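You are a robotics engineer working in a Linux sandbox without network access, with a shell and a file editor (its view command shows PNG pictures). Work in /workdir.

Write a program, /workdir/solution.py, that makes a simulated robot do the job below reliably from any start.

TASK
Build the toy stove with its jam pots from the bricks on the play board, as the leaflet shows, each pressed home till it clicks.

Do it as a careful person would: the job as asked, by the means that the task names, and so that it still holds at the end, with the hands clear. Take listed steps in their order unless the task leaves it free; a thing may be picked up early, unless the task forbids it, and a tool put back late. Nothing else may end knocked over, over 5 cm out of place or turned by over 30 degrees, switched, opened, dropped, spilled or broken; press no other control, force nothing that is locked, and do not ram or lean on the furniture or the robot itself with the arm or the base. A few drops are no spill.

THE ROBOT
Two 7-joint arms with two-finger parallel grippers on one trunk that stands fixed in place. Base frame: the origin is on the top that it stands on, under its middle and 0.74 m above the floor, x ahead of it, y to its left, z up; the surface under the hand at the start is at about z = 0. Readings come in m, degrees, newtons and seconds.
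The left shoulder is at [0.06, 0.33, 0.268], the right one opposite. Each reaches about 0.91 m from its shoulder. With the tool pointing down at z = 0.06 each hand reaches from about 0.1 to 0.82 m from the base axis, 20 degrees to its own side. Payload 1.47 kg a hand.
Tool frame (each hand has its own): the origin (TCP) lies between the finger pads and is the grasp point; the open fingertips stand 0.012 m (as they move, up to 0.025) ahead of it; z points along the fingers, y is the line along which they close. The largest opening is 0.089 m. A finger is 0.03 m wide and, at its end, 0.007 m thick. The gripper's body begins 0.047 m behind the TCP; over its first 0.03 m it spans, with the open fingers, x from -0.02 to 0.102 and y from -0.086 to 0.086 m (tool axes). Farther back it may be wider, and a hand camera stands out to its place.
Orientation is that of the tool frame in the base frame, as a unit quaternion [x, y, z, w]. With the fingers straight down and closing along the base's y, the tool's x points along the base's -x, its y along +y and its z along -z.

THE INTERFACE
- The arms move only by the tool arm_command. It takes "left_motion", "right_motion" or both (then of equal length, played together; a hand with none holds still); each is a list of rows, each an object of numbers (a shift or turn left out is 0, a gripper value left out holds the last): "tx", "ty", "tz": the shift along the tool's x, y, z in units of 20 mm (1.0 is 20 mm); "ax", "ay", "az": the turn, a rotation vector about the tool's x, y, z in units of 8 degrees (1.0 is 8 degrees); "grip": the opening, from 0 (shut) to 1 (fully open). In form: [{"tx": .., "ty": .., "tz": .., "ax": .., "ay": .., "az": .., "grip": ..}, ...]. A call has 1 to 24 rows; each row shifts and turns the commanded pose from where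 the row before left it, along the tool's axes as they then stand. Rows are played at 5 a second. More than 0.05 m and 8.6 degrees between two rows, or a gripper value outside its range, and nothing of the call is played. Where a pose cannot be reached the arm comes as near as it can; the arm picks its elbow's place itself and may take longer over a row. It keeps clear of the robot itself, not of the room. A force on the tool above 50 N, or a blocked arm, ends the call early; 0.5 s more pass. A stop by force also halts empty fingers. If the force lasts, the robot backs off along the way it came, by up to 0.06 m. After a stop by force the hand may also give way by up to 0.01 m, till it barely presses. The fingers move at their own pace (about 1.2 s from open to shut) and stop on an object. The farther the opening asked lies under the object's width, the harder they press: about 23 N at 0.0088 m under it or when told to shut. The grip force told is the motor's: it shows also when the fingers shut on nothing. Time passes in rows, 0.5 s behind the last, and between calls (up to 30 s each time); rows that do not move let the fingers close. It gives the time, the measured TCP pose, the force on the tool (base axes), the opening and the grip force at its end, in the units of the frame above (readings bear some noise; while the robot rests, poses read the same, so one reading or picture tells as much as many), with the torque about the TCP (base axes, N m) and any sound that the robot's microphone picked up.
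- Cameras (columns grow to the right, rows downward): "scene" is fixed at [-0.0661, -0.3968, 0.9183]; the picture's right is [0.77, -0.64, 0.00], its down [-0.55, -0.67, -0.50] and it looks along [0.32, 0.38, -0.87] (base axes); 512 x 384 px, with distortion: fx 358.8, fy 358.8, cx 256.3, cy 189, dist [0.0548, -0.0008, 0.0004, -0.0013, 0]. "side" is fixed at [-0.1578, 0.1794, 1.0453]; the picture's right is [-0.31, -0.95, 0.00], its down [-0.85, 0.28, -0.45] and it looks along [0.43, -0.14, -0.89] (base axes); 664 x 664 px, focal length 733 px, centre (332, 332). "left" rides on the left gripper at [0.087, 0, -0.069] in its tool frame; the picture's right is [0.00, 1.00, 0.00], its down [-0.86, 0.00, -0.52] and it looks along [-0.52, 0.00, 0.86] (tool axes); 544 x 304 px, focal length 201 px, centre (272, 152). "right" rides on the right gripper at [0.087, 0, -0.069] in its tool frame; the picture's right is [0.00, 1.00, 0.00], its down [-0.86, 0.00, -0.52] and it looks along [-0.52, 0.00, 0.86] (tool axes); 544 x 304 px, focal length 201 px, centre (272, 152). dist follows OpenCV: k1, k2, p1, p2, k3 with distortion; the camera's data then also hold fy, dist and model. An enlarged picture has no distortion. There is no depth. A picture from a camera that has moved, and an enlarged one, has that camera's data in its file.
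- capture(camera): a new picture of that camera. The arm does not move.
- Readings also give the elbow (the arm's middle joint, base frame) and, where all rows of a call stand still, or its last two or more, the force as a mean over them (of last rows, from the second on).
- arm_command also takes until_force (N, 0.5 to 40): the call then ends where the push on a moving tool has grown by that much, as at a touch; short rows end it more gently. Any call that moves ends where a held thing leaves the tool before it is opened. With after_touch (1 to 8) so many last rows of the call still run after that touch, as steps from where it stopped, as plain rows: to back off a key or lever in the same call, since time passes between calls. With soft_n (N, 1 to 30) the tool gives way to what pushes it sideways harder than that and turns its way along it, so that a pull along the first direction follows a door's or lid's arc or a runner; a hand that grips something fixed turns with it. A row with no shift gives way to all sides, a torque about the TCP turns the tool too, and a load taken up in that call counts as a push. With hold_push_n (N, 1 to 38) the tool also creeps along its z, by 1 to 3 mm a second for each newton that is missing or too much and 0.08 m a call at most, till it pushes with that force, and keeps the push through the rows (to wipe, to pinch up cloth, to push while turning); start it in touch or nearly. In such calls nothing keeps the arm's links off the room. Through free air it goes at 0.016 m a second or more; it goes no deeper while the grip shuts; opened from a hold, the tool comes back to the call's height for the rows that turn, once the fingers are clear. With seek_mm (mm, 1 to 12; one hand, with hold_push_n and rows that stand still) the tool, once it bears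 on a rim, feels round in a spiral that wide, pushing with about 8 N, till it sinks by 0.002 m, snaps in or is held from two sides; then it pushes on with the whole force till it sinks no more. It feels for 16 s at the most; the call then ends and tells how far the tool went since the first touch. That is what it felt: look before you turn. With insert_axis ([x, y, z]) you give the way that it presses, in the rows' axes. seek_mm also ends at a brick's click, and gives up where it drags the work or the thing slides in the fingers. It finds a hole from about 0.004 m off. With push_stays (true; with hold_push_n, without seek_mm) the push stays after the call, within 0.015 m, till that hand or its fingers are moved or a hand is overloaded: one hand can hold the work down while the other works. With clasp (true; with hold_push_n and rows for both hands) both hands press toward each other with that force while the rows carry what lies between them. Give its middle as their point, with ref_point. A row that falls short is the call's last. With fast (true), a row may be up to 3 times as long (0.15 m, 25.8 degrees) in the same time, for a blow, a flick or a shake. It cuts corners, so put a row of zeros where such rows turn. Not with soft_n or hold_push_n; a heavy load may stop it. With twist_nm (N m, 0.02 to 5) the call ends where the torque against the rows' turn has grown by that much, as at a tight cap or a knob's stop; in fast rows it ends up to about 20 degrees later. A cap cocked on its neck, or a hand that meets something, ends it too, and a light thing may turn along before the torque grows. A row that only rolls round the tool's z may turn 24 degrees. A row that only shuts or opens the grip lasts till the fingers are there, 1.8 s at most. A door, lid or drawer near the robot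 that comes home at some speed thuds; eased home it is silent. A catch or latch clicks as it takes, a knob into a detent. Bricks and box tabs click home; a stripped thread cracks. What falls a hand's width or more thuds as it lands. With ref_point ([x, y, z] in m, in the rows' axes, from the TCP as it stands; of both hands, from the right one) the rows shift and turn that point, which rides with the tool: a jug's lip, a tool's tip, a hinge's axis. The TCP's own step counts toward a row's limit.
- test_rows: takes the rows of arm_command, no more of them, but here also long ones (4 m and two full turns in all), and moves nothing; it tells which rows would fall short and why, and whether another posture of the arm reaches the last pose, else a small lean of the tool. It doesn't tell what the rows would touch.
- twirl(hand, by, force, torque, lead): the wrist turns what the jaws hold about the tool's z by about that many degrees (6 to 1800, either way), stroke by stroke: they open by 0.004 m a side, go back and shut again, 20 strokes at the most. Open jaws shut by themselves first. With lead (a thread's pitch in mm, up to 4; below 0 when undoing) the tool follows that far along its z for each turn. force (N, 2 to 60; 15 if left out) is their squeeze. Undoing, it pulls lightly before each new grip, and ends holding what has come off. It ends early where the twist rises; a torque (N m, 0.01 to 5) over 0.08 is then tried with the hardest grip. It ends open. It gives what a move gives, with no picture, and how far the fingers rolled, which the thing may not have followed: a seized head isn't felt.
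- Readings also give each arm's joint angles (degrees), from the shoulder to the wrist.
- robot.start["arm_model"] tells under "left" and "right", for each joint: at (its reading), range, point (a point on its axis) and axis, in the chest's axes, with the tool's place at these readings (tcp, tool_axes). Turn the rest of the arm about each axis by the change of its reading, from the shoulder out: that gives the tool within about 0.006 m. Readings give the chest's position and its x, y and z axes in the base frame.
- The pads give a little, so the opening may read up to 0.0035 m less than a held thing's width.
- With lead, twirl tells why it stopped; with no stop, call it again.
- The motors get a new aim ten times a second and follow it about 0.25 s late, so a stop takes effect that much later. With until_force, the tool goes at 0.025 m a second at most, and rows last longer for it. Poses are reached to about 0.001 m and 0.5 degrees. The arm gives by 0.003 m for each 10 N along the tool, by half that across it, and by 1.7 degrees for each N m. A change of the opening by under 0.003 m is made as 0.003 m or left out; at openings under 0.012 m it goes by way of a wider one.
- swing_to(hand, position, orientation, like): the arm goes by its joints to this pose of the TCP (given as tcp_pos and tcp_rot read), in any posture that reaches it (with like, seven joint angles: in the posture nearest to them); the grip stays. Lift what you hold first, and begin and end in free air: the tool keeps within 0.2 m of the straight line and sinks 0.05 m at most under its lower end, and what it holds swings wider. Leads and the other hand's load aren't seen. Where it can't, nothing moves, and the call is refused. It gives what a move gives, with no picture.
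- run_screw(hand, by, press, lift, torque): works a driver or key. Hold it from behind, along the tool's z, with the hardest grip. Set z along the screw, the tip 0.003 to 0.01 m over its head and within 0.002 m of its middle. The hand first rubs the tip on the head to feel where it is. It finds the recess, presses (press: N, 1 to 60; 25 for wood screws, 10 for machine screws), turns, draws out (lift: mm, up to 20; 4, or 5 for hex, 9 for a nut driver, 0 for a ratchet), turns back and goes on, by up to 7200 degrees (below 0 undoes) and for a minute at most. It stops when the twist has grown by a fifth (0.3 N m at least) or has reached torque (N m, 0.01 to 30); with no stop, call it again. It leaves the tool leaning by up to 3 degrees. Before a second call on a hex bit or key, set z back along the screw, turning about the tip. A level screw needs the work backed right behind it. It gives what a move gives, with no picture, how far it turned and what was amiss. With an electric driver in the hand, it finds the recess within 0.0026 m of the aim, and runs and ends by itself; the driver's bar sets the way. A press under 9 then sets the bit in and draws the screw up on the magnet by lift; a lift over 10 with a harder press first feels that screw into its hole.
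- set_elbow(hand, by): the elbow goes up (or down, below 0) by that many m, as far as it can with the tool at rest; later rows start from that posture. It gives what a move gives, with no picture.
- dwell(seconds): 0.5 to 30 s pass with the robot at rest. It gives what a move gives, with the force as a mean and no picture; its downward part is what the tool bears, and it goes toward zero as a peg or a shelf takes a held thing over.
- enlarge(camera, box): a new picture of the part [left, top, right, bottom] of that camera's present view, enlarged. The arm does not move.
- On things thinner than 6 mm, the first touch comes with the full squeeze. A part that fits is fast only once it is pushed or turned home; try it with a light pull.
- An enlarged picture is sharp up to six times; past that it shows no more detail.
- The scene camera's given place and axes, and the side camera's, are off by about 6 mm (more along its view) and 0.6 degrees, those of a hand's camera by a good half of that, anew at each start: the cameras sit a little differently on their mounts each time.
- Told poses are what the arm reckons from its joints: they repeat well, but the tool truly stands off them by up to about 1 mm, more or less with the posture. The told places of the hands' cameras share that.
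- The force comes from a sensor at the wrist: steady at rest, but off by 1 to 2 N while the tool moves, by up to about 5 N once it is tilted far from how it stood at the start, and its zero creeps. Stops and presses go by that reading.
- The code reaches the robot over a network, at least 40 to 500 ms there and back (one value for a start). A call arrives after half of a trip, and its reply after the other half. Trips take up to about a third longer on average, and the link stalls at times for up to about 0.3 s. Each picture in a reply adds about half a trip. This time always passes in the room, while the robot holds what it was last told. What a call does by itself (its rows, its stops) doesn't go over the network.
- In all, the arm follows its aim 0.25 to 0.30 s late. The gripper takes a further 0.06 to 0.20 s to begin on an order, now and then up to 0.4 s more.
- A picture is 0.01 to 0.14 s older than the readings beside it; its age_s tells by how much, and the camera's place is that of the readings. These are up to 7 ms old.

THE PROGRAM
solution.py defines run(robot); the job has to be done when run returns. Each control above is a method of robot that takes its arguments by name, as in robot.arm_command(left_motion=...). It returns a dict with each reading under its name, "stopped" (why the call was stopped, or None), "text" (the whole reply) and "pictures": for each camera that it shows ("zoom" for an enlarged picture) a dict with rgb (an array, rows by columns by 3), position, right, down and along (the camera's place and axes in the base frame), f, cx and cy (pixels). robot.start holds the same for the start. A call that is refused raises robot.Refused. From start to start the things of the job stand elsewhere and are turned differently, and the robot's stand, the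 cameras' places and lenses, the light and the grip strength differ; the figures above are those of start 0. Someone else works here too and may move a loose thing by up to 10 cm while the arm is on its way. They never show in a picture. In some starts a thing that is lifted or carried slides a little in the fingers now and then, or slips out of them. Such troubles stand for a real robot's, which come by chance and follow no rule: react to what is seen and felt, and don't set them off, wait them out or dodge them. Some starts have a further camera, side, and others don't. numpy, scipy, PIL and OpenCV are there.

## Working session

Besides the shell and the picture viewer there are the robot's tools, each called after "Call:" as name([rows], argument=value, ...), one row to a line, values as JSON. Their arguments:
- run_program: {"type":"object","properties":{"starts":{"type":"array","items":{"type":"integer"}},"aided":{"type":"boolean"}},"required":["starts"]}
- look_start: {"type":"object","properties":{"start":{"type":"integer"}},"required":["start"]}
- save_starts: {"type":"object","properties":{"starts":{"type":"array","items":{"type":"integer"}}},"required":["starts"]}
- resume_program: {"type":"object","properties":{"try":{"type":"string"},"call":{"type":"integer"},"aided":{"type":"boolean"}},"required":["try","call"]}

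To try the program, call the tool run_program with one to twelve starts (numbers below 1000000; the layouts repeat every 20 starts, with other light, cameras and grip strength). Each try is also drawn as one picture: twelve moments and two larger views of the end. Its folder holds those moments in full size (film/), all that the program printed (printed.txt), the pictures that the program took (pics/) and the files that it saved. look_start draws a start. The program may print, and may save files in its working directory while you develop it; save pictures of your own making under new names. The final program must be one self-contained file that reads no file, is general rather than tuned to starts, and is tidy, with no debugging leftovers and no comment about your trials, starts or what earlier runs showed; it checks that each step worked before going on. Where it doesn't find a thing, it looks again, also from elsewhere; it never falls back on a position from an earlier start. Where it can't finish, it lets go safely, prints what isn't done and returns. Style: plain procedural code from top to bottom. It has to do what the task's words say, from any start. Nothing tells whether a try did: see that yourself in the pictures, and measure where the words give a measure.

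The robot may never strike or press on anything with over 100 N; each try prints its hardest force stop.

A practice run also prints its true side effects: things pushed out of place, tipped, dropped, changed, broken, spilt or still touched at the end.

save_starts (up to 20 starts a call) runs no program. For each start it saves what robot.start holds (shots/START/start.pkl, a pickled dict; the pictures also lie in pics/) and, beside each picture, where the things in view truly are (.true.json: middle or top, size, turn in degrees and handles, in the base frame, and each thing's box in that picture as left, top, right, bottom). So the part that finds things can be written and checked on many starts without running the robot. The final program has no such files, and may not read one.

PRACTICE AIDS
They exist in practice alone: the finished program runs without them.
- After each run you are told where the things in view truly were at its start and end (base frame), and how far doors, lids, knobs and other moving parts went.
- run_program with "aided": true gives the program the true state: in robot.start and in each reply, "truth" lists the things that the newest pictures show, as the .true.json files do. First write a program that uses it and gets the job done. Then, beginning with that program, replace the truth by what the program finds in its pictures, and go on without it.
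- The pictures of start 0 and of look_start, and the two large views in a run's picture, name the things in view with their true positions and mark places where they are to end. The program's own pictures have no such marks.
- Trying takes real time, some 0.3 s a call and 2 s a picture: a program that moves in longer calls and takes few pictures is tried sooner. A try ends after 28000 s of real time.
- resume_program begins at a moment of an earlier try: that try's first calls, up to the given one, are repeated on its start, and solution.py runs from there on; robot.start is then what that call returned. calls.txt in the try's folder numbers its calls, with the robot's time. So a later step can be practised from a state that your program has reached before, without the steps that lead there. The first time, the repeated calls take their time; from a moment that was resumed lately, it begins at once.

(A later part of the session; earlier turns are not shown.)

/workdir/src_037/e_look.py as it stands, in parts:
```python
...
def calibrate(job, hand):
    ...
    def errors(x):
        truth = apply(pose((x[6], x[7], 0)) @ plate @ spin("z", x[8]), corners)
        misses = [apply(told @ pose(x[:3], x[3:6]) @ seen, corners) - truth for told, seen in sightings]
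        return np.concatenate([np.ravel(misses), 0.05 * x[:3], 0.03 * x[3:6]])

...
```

```bash
cd /workdir && cat src/f_find.py
```

```text
# ---------------------------------------------------------------- finding the loose bricks

RANGE = 0.58
SURE = 0.6
SHADES = ["black", "grey", "white"]


def kinds_left(job):
    return [step[:2] for step in STEPS[len(job["model"]) - 1:]]


def kind_of(brick):
    return brick["colour"], brick["shape"]


def colour_of(job, view, shape, T, blockers):
    """Which of the colours that this shape is still wanted in the brick has (None if it has none of them), and how
    light its darkest parts are, which glare doesn't reach, against the ground round it, which shares its shadow."""
    size, free = pixel_size(view, T[:3, 3]), silhouette(view, blockers) == 0
    inside = silhouette(view, [body_solid(shape, T)])
    mask = (cv2.erode(inside, disc(0.001 / size)) > 0) & free
    around = (cv2.dilate(inside, disc(0.02 / size)) > cv2.dilate(inside, disc(0.004 / size))) & free
    if not mask.any() or not around.any():
        return None, 0
    board, table = job["tones"][view["hand"]]
    warmth, greenness, _ = (view["tone"][mask] - (board + table) / 2).T
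    light = np.percentile(view["tone"][..., 2][mask], 3) - np.median(view["tone"][..., 2][around])
    job["tone log"] = np.round([*np.percentile(warmth, (50, 80)), np.median(greenness), light], 2)  #D
    if np.percentile(warmth, 80) > 0.56:
        likely = ["yellow", "orange", "red"]
    elif np.median(greenness) > 0.15:
        likely = []
    elif np.median(warmth) < -0.42 or np.median(greenness) < -0.15:
        likely = ["purple" if np.median(greenness) < 0.45 * np.median(warmth) else "blue"]
    else:
        likely = SHADES if light < -1.4 else SHADES[::-1]
    return next((colour for colour in likely if (colour, shape) in kinds_left(job)), None), light


def settle_shades(job, shape):
    """Once all black, grey and white bricks of a shape are found, tell them apart by comparing them."""
    wanted = [colour for colour in SHADES for kind in kinds_left(job) if kind == (colour, shape)]
    known = [brick for brick in job["loose"] if brick["shape"] == shape and brick["colour"] in SHADES]
    if len(known) == len(wanted):
        for brick, colour in zip(sorted(known, key=lambda brick: brick["light"]), wanted):
            brick["colour"] = colour


def outline_misfit(view, bare, shape, T, others):
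    """The share of a brick's upper face that shows bare ground, and the share just round the brick that doesn't."""
    size, (centre, half, is_round) = pixel_size(view, T[:3, 3]), body_solid(shape, T)
    inside, free = silhouette(view, solids_of(shape, T)), cv2.dilate(silhouette(view, others), disc(0.003 / size)) == 0
    axis = np.abs(T[2, :3]).argmax()
    lifted = pose(T[:3, axis] * np.sign(T[2, axis]) * 1.8 * half[axis]) @ centre
    upper = inside & silhouette(view, [(lifted, half, is_round)])
    within = (cv2.erode(upper, disc(0.0015 / size)) > 0) & free
    beyond = (cv2.dilate(inside, disc(0.008 / size)) > cv2.dilate(inside, disc(0.003 / size))) & free
    return (bare & within).sum() / (within.sum() + 1), (~bare & beyond).sum() / (beyond.sum() + 1)


def resting(shape, middle, floor, turn):
    """The brick in this orientation, lying on the floor with its middle over this point."""
    depth = -apply(turn, surface_points(shape) - (0, 0, SHAPES[shape][2] / 2))[:, 2].min()
    return pose((*middle[:2], floor + depth)) @ turn @ pose((0, 0, -SHAPES[shape][2] / 2))


def upright_turns(shape):
    step = 15 if SHAPES[shape][0] < 3 else 6 if SHAPES[shape][0] < 6 else 4
    return [spin("z", yaw) for yaw in range(0, symmetry(shape), step)]


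def leaning_turns(yaw):
    return [spin("z", way) @ spin("x", lean) @ spin("z", yaw + change - way)
            for lean, way, change in product((9, 18), range(0, 360, 45), (-6, 0, 6))]


def fallen_turns(shape):
    sides = [spin("x", 90)] + ([spin("y", 90)] if shape in ("2x3 brick", "1x2 brick") else [])
    step = 10 if SHAPES[shape][0] < 6 else 5
    turns = [spin("z", yaw) @ side for side in sides for yaw in range(0, 360, step)]
    return turns + [turn @ spin("x", 180) for turn in upright_turns(shape)]


def ground_under(job, shape, T):
    """The height of a brick's lowest point, and that of the lowest ground under it and close round it."""
    points = apply(T, surface_points(shape))
    return points[:, 2].min(), cell_value(job["floor"], points + 0.5 * (points - points.mean(0))).min()


def grounded(job, view, shape, T):
    """The pose moved along the line of sight onto the table or the board, if it is about there."""
    if tilt_of(T) < 2.5:
        middle = middle_of(shape, T)
        T = level_pose(pose(middle - T[:3, 3]) @ T, middle[2] - SHAPES[shape][2] / 2)
    lowest, floor = ground_under(job, shape, T)
    change = (BOARD if lowest > BOARD / 2 else floor) - lowest
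    return nearer_and_farther(view, T, [change])[0] if -0.003 <= change <= 0.005 else T


def unexplained(view, shape, T, blockers):
    """The share of the clear edges within a brick's outline that its model doesn't have."""
    size = pixel_size(view, T[:3, 3])
    inside = cv2.erode(silhouette(view, [body_solid(shape, T)]), disc(0.001 / size)) > silhouette(view, blockers)
    pixels = project(view, apply(T, visible_edges(alone(shape), T, view["T"][:3, 3], (), 0.0006)[:, :3]))
    drawn = np.zeros(inside.shape, np.uint8)
    drawn[tuple(np.round(pixels[in_picture(view, pixels)]).astype(int).T[::-1])] = 1
    weight = view["strength"] ** 4 * inside
    return weight[cv2.dilate(drawn, disc(max(0.001 / size, 2))) == 0].sum() / (weight.sum() + 1e-9)


def buried(shape, T, others):
    """How far a brick would reach into the table (m), and the share of its body that would lie within other things."""
    centre, half, _ = body_solid(shape, T)
    points = apply(centre, 0.55 * half * np.array(list(product((-1, 0, 1), repeat=3))))
    return -apply(T, surface_points(shape))[:, 2].min(), in_solids(points, others).mean()


def fitted(job, view, bare, shape, T, others):
    """A brick fitted from this pose, with its merit."""
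    eye = view["T"][:3, 3]
    blockers = view["fingers"] + (model_solids(job) if share_hidden(job, shape, T, eye) > 0 else [])
    for _ in range(2):
        T, quality = refine([view], alone(shape), T, blockers, (T, (0.004, 0.004, 0.002, 0.15, 0.15, 0.15)), 0.0016)
    holes, spill = outline_misfit(view, bare, shape, T, others + view["fingers"])
    colour, light = colour_of(job, view, shape, T, view["fingers"])
    sunk, within = buried(shape, T, others)
    odd = unexplained(view, shape, T, view["fingers"])
    merit = quality - holes - 0.6 * spill - 0.4 * odd - (colour is None)
    merit -= 50 * max(sunk - 0.003, 0) + 2 * within + max(share_hidden(job, shape, T, eye) - 0.3, 0)
    return {"colour": colour, "light": light, "shape": shape, "T": grounded(job, view, shape, T),
            "tone": job.get("tone log"), "raw": T, "odd": odd,  #D
            "quality": quality, "holes": holes, "merit": merit}


def best_fit(job, view, bare, shape, guesses, reach, others, tries=1):
    found = search(view, alone(shape), guesses, reach, view["fingers"])[:tries]
    return max((fitted(job, view, bare, shape, T, others) for _, T in found), key=lambda fit: fit["merit"])


def larger_fits(job, view, bare, fit, others):
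    """Fits of the larger bricks of which an upright fit could be a part."""
    studs, T = stud_places(fit["shape"]), fit["T"]
    for shape in shapes_left(job):
        if 1 < len(studs) < len(stud_places(shape)) and tilt_of(T) < 30:
            guesses = [T @ pose(studs[0]) @ spin("z", turn) @ pose(-stud)
                       for turn, stud in product((0, 90), stud_places(shape))]
            guesses = [nearer_and_farther(view, guess, [T[2, 3] - guess[2, 3]])[0] for guess in guesses]
            yield best_fit(job, view, bare, shape, guesses, 0.003, others)


def on_its_grid(job, view, bare, fit, others):
    """A fit, or a better one with the same rows of studs: a stud or more farther along, or of a larger brick."""
    while 0.1 < fit["merit"] < 0.7:
        _, ny, _, is_round = SHAPES[fit["shape"]]
        shifts = [] if is_round else [(PITCH, 0, 0), (-PITCH, 0, 0)] + [(0, PITCH, 0), (0, -PITCH, 0)] * (ny > 1)
        rivals = [fitted(job, view, bare, fit["shape"], fit["T"] @ pose(shift), others) for shift in shifts]
        rival = max([fit, *rivals, *larger_fits(job, view, bare, fit, others)], key=lambda fit: fit["merit"])
        if rival["merit"] < fit["merit"] + 0.03:
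            break
        fit = rival
    return fit


def solids_round(job, spot):
    """The robot's feet, the model, and the loose bricks but the one at this spot and doubtful ones near it."""
    here = [brick for brick in job["loose"]
            if norm(middle_of(brick["shape"], brick["T"])[:2] - spot[:2]) < (0.02 if brick["merit"] > SURE else 0.06)]
    return robot_solids(job, 0.006, 0.04) + [body_solid(shape, T) for shape, T in all_parts(job, here)]


def shapes_left(job):
    return [shape for shape in SHAPES if shape in [kind[1] for kind in kinds_left(job)]]


def sides_of(shape):
    """Directions, some 14 degrees apart, from which a brick can be seen, but for those that show the same."""
    for latitude in np.radians(np.linspace(-90, 90, 13)):
        count = int(symmetry(shape) / 15 * np.cos(latitude) + 0.5) or 1
        for longitude in np.radians(np.arange(count) * symmetry(shape) / count):
            yield np.cos(latitude) * np.array([np.cos(longitude), np.sin(longitude), 0]) + (0, 0, np.sin(latitude))


def tumbled(job, view, edges, shape, spot, reach):
    """The best fit of a brick that may lie in any way near a spot. The search uses the view edges, which may be the
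    same view with all known edges left out."""
    eye, found = view["T"][:3, 3], []
    sight = (eye - spot) / norm(eye - spot)
    for side in sides_of(shape):
        T = pose(spot, Rotation.align_vectors(sight, side)[0].as_rotvec()) @ pose((0, 0, -SHAPES[shape][2] / 2))
        rows = visible_edges(alone(shape), T, eye, (), 0.0015)
        angles = np.arange(0, 2 * np.pi, min(0.0035 / half_size(shape).max(), 0.2))
        matches = [slide_search(edges, rows, turned_about(T, spot, sight * angle), reach) for angle in angles]
        found += [((score - 0.1) * np.sqrt(len(rows)), T) for score, T in best_first(matches)[:2]]
    fits, bare, others = [], bare_ground(job, view)[1], solids_round(job, spot)
    for _, T in best_first(found)[:10]:
        for size in (1, 0.5):
            T = search(edges, alone(shape), nearer_and_farther(view, T, size * np.arange(-3, 4) * 0.006), 0.003)[0][1]
            turns = np.radians(6 * size) * np.vstack([np.zeros(3), np.eye(3), -np.eye(3)])
            T = search(edges, alone(shape), [turned_about(T, middle_of(shape, T), turn) for turn in turns], 0.003)[0][1]
        fits.append(fitted(job, view, bare, shape, T, others))
    return max(fits, key=lambda fit: fit["merit"])


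def convincing(fit):
    return fit["merit"] > 0.42 and fit["quality"] > 0.5 and fit["holes"] < 0.25


def lost_shapes(job):
    return sorted({shape for _, shape in missing(job)}) if job["last seen"] is not None else []


def identify(job, view, spot, reach):
    """The brick that lies near a spot; None if no shape fits."""
    bare, floor = bare_ground(job, view)[1], float(cell_value(job["floor"], spot))
    shapes, others = shapes_left(job), solids_round(job, spot)

    def lying(shape, turns, tries):
        guesses = [resting(shape, spot, floor, turn) for turn in turns]
        return best_fit(job, view, bare, shape, guesses, reach, others, tries)

    def leaning(shape, T):
        guesses = [resting(shape, middle_of(shape, T), 0, turn) for turn in leaning_turns(heading(T[:3, 0]))]
        return best_fit(job, view, bare, shape, guesses, 0.012, others, 2)

    def ranked(fits):
        return sorted(fits, key=lambda fit: -fit["merit"])

    fits = ranked([lying(shape, upright_turns(shape), 1) for shape in shapes])
    if fits[0]["merit"] < 0.65:
        fits = ranked([lying(shape, upright_turns(shape), 3) for shape in shapes])
        fits = ranked([on_its_grid(job, view, bare, fit, others) for fit in fits[:2]] + fits[2:])
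        fits = ranked(fits + [leaning(fit["shape"], fit["T"]) for fit in fits[:3]])
    if fits[0]["merit"] < 0.55:
        fits = ranked(fits + [lying(shape, fallen_turns(shape), 2) for shape in shapes])
    if 0.1 < fits[0]["merit"] < 0.55:
        middle = middle_of(fits[0]["shape"], fits[0]["T"])
        fits = ranked(fits + [tumbled(job, view, view, shape, middle, 0.02) for shape in lost_shapes(job)[:2]])
    log(job, "  identify", np.round(spot * 1000), *["| %s m%.2f q%.2f h%.2f o%.2f t%.0f" % (f["shape"], f["merit"], f["quality"], f["holes"], f["odd"], tilt_of(f["T"])) for f in fits[:3]])  #D
    return fits[0] if convincing(fits[0]) else None


def remember(job, brick):
    """Enter a brick, in place of any that was thought to lie there."""
    middle, body = middle_of(brick["shape"], brick["T"]), [body_solid(brick["shape"], brick["T"])]
    job["loose"] = [other for other in job["loose"] if norm(middle_of(other["shape"], other["T"]) - middle) > 0.014
                    and buried(other["shape"], other["T"], body)[1] < 0.3] + [brick]
    settle_shades(job, brick["shape"])
    log(job, "  found", brick["colour"], brick["shape"], fmt(brick["T"]), "raw z %.1f" % (1000 * brick.get("raw", brick["T"])[2, 3]), "m %.2f" % brick.get("merit", 0), brick.get("tone"))  #D


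def forget(job, brick):
    job["loose"] = [other for other in job["loose"] if other is not brick]


def look_again(job, hand, brick):
    """Look closely at where a brick should lie. Gives the brick that does lie there, or None."""
    shape, spot = brick["shape"], middle_of(brick["shape"], brick["T"])
    view = look(job, hand, spot, 0.045 + 2 * half_size(shape).max())
    bare, others = bare_ground(job, view)[1], solids_round(job, spot)
    seen = best_fit(job, view, bare, shape, [brick["T"] @ spin("z", yaw) for yaw in (0, -4, 4)], 0.006, others)
    seen = on_its_grid(job, view, bare, seen, others)
    forget(job, brick)
    unmoved = seen["shape"] == shape and norm(middle_of(shape, seen["T"]) - spot) < 0.003
    if seen["merit"] < 0.55 and seen["quality"] < (0.68 if unmoved else 0.8):
        job["last seen"] = spot
        log(job, "  doubt m%.2f q%.2f" % (seen["merit"], seen["quality"]))  #D
        other = identify(job, view, spot, 0.025)
        if seen["merit"] < 0.42 or (other and other["merit"] > seen["merit"] + 0.08):
            seen = other
    if seen:
        if seen["shape"] == shape and norm(middle_of(shape, seen["T"]) - spot) < 0.01:
            seen.update(colour=brick["colour"], light=brick.get("light", seen["light"]))
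        remember(job, seen)
    return seen


def strange_edges(job, view, plate):
    """The view without the edges of the model, wherever that shows as it should, and of the known loose bricks."""
    rows = visible_edges(job["model"], plate, view["T"][:3, 3], view["fingers"], 0.0005)
    pixels, normals = project_edges(view, rows, plate)
    offsets, clear = edge_offsets(view, pixels, normals, 1.5)
    shown, size = in_picture(view, pixels), pixel_size(view, plate[:3, 3])
    cells = tuple(np.round(pixels[shown]).astype(int).T[::-1])
    drawn, borne_out = np.zeros((2, *view["size"][::-1]), np.float32)
    np.add.at(drawn, cells, 1)
    np.add.at(borne_out, cells, (clear * (np.abs(offsets) < 1.2))[shown])
    share = ndimage.gaussian_filter(borne_out, 0.003 / size) / (ndimage.gaussian_filter(drawn, 0.003 / size) + 1e-6)
    known = cv2.dilate(np.uint8((drawn > 0) & (share > 0.42)), disc(0.002 / size))
    loose = [solid for brick in job["loose"] for solid in solids_of(brick["shape"], brick["T"])]
    known |= cv2.dilate(silhouette(view, loose + view["fingers"]), disc(0.003 / size))
    return dict(view, field=view["field"] * (known == 0)[..., None], clearness=view["clearness"] * (known == 0))


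def look_over_model(job, hand):
    """Look for a lost brick on the model and close round it."""
    view = look(job, hand, np.array([*job["plate"][:2, 3], model_top(job) / 2]), 0.19)
    plate, _ = refine([view], job["model"], search(view, job["model"], [job["plate"]], 0.004, view["fingers"])[0][1],
                      view["fingers"], (job["plate"], (0.005, 0.005, 0.002, 0.02, 0.02, 0.05)))
    edges, size = strange_edges(job, view, plate), pixel_size(view, plate[:3, 3])
    near = cv2.dilate(silhouette(view, model_solids(job)), disc(0.015 / size))
    strangeness = ndimage.gaussian_filter(edges["clearness"] ** 3, 0.008 / size) * near
    points = np.vstack([apply(T, surface_points(shape)) for shape, T in built_parts(job)])
    for _ in range(2):
        pixel = np.array(np.unravel_index(strangeness.argmax(), strangeness.shape)[::-1])
        ray = [on_level(view, pixel, z) for z in np.arange(model_top(job) + 0.01, BOARD + 0.006, -0.003)]
        spot = next((point for point in ray if norm(points - point).min() < 0.008), ray[-1])
        fits = [tumbled(job, view, edges, shape, spot, 0.025) for shape in lost_shapes(job)[:2]]
        log(job, "  on model", np.round(spot * 1000), "s %.3f" % strangeness.max(), *["| %s m%.2f q%.2f h%.2f o%.2f %s" % (f["shape"], f["merit"], f["quality"], f["holes"], f["odd"], fmt(f["T"])) for f in fits])  #D
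        for fit in fits:
            if convincing(fit):
                remember(job, fit)
                return
        strangeness[norm(pixel_grid(view) - pixel) < 0.025 / size] = 0


def look_at_doubtful(job, hand, wide, bare):
    """Look again at the bricks in a whole view that seem to be gone or that weren't seen well before."""
    eye = wide["T"][:3, 3]
    for brick in job["loose"]:
        shape, T = brick["shape"], brick["T"]
        shown = norm(T[:2, 3] - eye[:2]) < eye[2] and in_picture(wide, project(wide, T[:3, 3]), 25)
        if shown and not hidden(T[None, :3, 3], eye, wide["fingers"] + model_solids(job)[1:])[0]:
            holes, _ = outline_misfit(wide, bare, shape, T, wide["fingers"])
            if holes > 0.4 or (brick["merit"] <= SURE and tilt_of(T) < 30):
                log(job, "  gone?", kind_of(brick), "m %.2f" % brick["merit"])  #D
                look_again(job, hand, brick)


def look_at_new(job, hand, wide, seen, free):
    """Look closely at the small patches of a whole view that are neither bare nor known. A brick that the picture's
    edge or a finger cuts off stays doubtful."""
    eye, pixels = wide["T"][:3, 3], project(wide, np.dstack([CELLS, np.full(seen.shape, BOARD / 2)]))
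    fingers = cv2.dilate(silhouette(wide, wide["fingers"]), disc(9))
    cut_off = ~in_picture(wide, pixels, 5) | (sample(fingers, pixels) > 0)
    large = cv2.dilate(cv2.morphologyEx(np.uint8(~free), cv2.MORPH_OPEN, disc(0.042 / CELL)), disc(0.01 / CELL))
    near = (norm(CELLS - eye[:2]) < 1.3 * eye[2]) & (norm(CELLS - job["centre"]) < RANGE)
    new = seen & ~free & (large == 0) & near
    job["cleared"] |= free & near
    for _ in range(30):
        known = cv2.dilate(silhouette(wide, [solid for part in all_parts(job) for solid in solids_of(*part)]), disc(3))
        new &= sample(known, pixels) == 0
        labels, count = ndimage.label(cv2.morphologyEx(np.uint8(new), cv2.MORPH_OPEN, np.ones((3, 3))))
        if not count:
            break
        patch = labels == 1 + np.bincount(labels.ravel())[1:].argmax()
        spot, brick, before = on_level(wide, pixels[patch].mean(0), 0.014), None, len(job["loose"])
        if not (patch & cut_off).any():
            brick = identify(job, look(job, hand, spot, 0.13), spot, 0.012 + 0.3 * np.ptp(CELLS[patch], axis=0).max())
        if brick:
            if (ndimage.binary_dilation(patch, iterations=6, mask=~free) & cut_off).any():
                brick["merit"] = min(brick["merit"], SURE)
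            remember(job, brick)
        if len(job["loose"]) <= before or patch.sum() * CELL ** 2 < 0.002:
            new &= ~patch


def glance(job, hand):
    """Take a whole view, and bring the map and the list of bricks up to date."""
    wide = look(job, hand)
    bare, seen, free = map_view(job, wide)
    update_room(job)
    look_at_doubtful(job, hand, wide, bare)
    look_at_new(job, hand, wide, seen, free)
    eye, plate = wide["T"][:3, 3], job["plate"][:3, 3]
    if lost_shapes(job) and norm((plate - eye)[:2]) < 0.7 * eye[2] and in_picture(wide, project(wide, plate), 50):
        look_over_model(job, hand)
    update_room(job)
    for brick in job["loose"]:
        lowest, floor = ground_under(job, brick["shape"], brick["T"])
        brick["T"] = above(brick["T"], max(floor - lowest, 0))


def missing(job):
    """The kinds of brick that are still to be built in but whose place isn't known."""
    wanted = kinds_left(job)
    for brick in job["loose"]:
        if kind_of(brick) in wanted:
            wanted.remove(kind_of(brick))
    return wanted


def in_sight(job, hand, tool, points):
    """Which points on the table this hand's camera would see well from a pose, with the fingers open."""
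    lens = dict(job["lens"][hand], T=tool @ job["mount"][hand])
    eye = lens["T"][:3, 3]
    solids = robot_solids(job, 0.015) + [body_solid(shape, T) for shape, T in built_parts(job)[1::3]]
    solids += [(T, half + 0.004, False) for T, half, _ in finger_solids(tool, OPENING)]
    seen = in_picture(lens, project(lens, points), 25) & (norm(points[:, :2] - eye[:2]) < 1.1 * eye[2])
    seen[seen] = ~hidden(points[seen], eye, solids)
    return seen


def hunt(job, found):
    """Look from one place after another until found() is true: each time from where most is in sight of the
    ground that hasn't been seen bare yet, above all near the place where a brick was seen last."""
    if found():
        return True
    cells = CELLS[::4, ::4].reshape(-1, 2)
    cells = cells[(norm(cells - job["centre"]) < RANGE) & (cell_value(job["room"], cells) > 0.01)]
    on_model = over_plate(job, cells)
    points, views = np.column_stack([cells, np.where(on_model, model_top(job), 0.01)]), []
    for hand, x, y, yaw in product(HANDS, (0.1, 0.2, 0.3, 0.4), np.arange(-1, 5) * 0.12, range(0, 360, 45)):
        tool = downward((x, job["centre"][1] + HANDS[hand] * y, LOOKOUT), yaw)
        if effort(job, hand, tool) < 2 and gap_to_tall_things(job, tool, gripper_boxes(OPENING, OPENING)) > 0.03:
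            views.append((hand, tool, in_sight(job, hand, tool, points)))
    likely = np.ones(len(cells))
    if job["last seen"] is not None:
        likely += 100 * np.exp(-(norm(cells - job["last seen"][:2]) / 0.1) ** 2)
    for _ in range(min(16, len(views))):
        open_ground = ~job["cleared"] & (cv2.dilate(np.uint8(footprints(job)), disc(3)) == 0)
        weights = likely * (cell_value(open_ground, cells) | on_model)
        worth = [weights[seen].sum() / (3 + effort(job, hand, tool) + (hand != job["busy"]))
                 for hand, tool, seen in views]
        hand, tool, seen = views.pop(int(np.argmax(worth)))
        likely[seen] *= 0.5
        take_turn(job, hand)
        if travel(job, hand, tool, OPENING):
            glance(job, hand)
        if found():
            return True
    return False
```

```bash
cd /workdir && sed -i 's/        truth = apply(pose((x\[6\]/        places = apply(pose((x[6]/; s/@ seen, corners) - truth for/@ seen, corners) - places for/' src/b_fit.py src/e_look.py && ./build.sh final && grep -n "truth" solution.py; grep -n "places = apply(pose((x\|- places for" solution.py; cp solution.py final_038.py; md5sum solution.py; cp -r src src_038
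```

```text
2309 solution.py
1031:        places = apply(pose((x[6], x[7], 0)) @ plate @ spin("z", x[8]), corners)
1032:        misses = [apply(told @ pose(x[:3], x[3:6]) @ seen, corners) - places for told, seen in sightings]
53a30767d12d1dfdff42e5f658d54de7  solution.py
```

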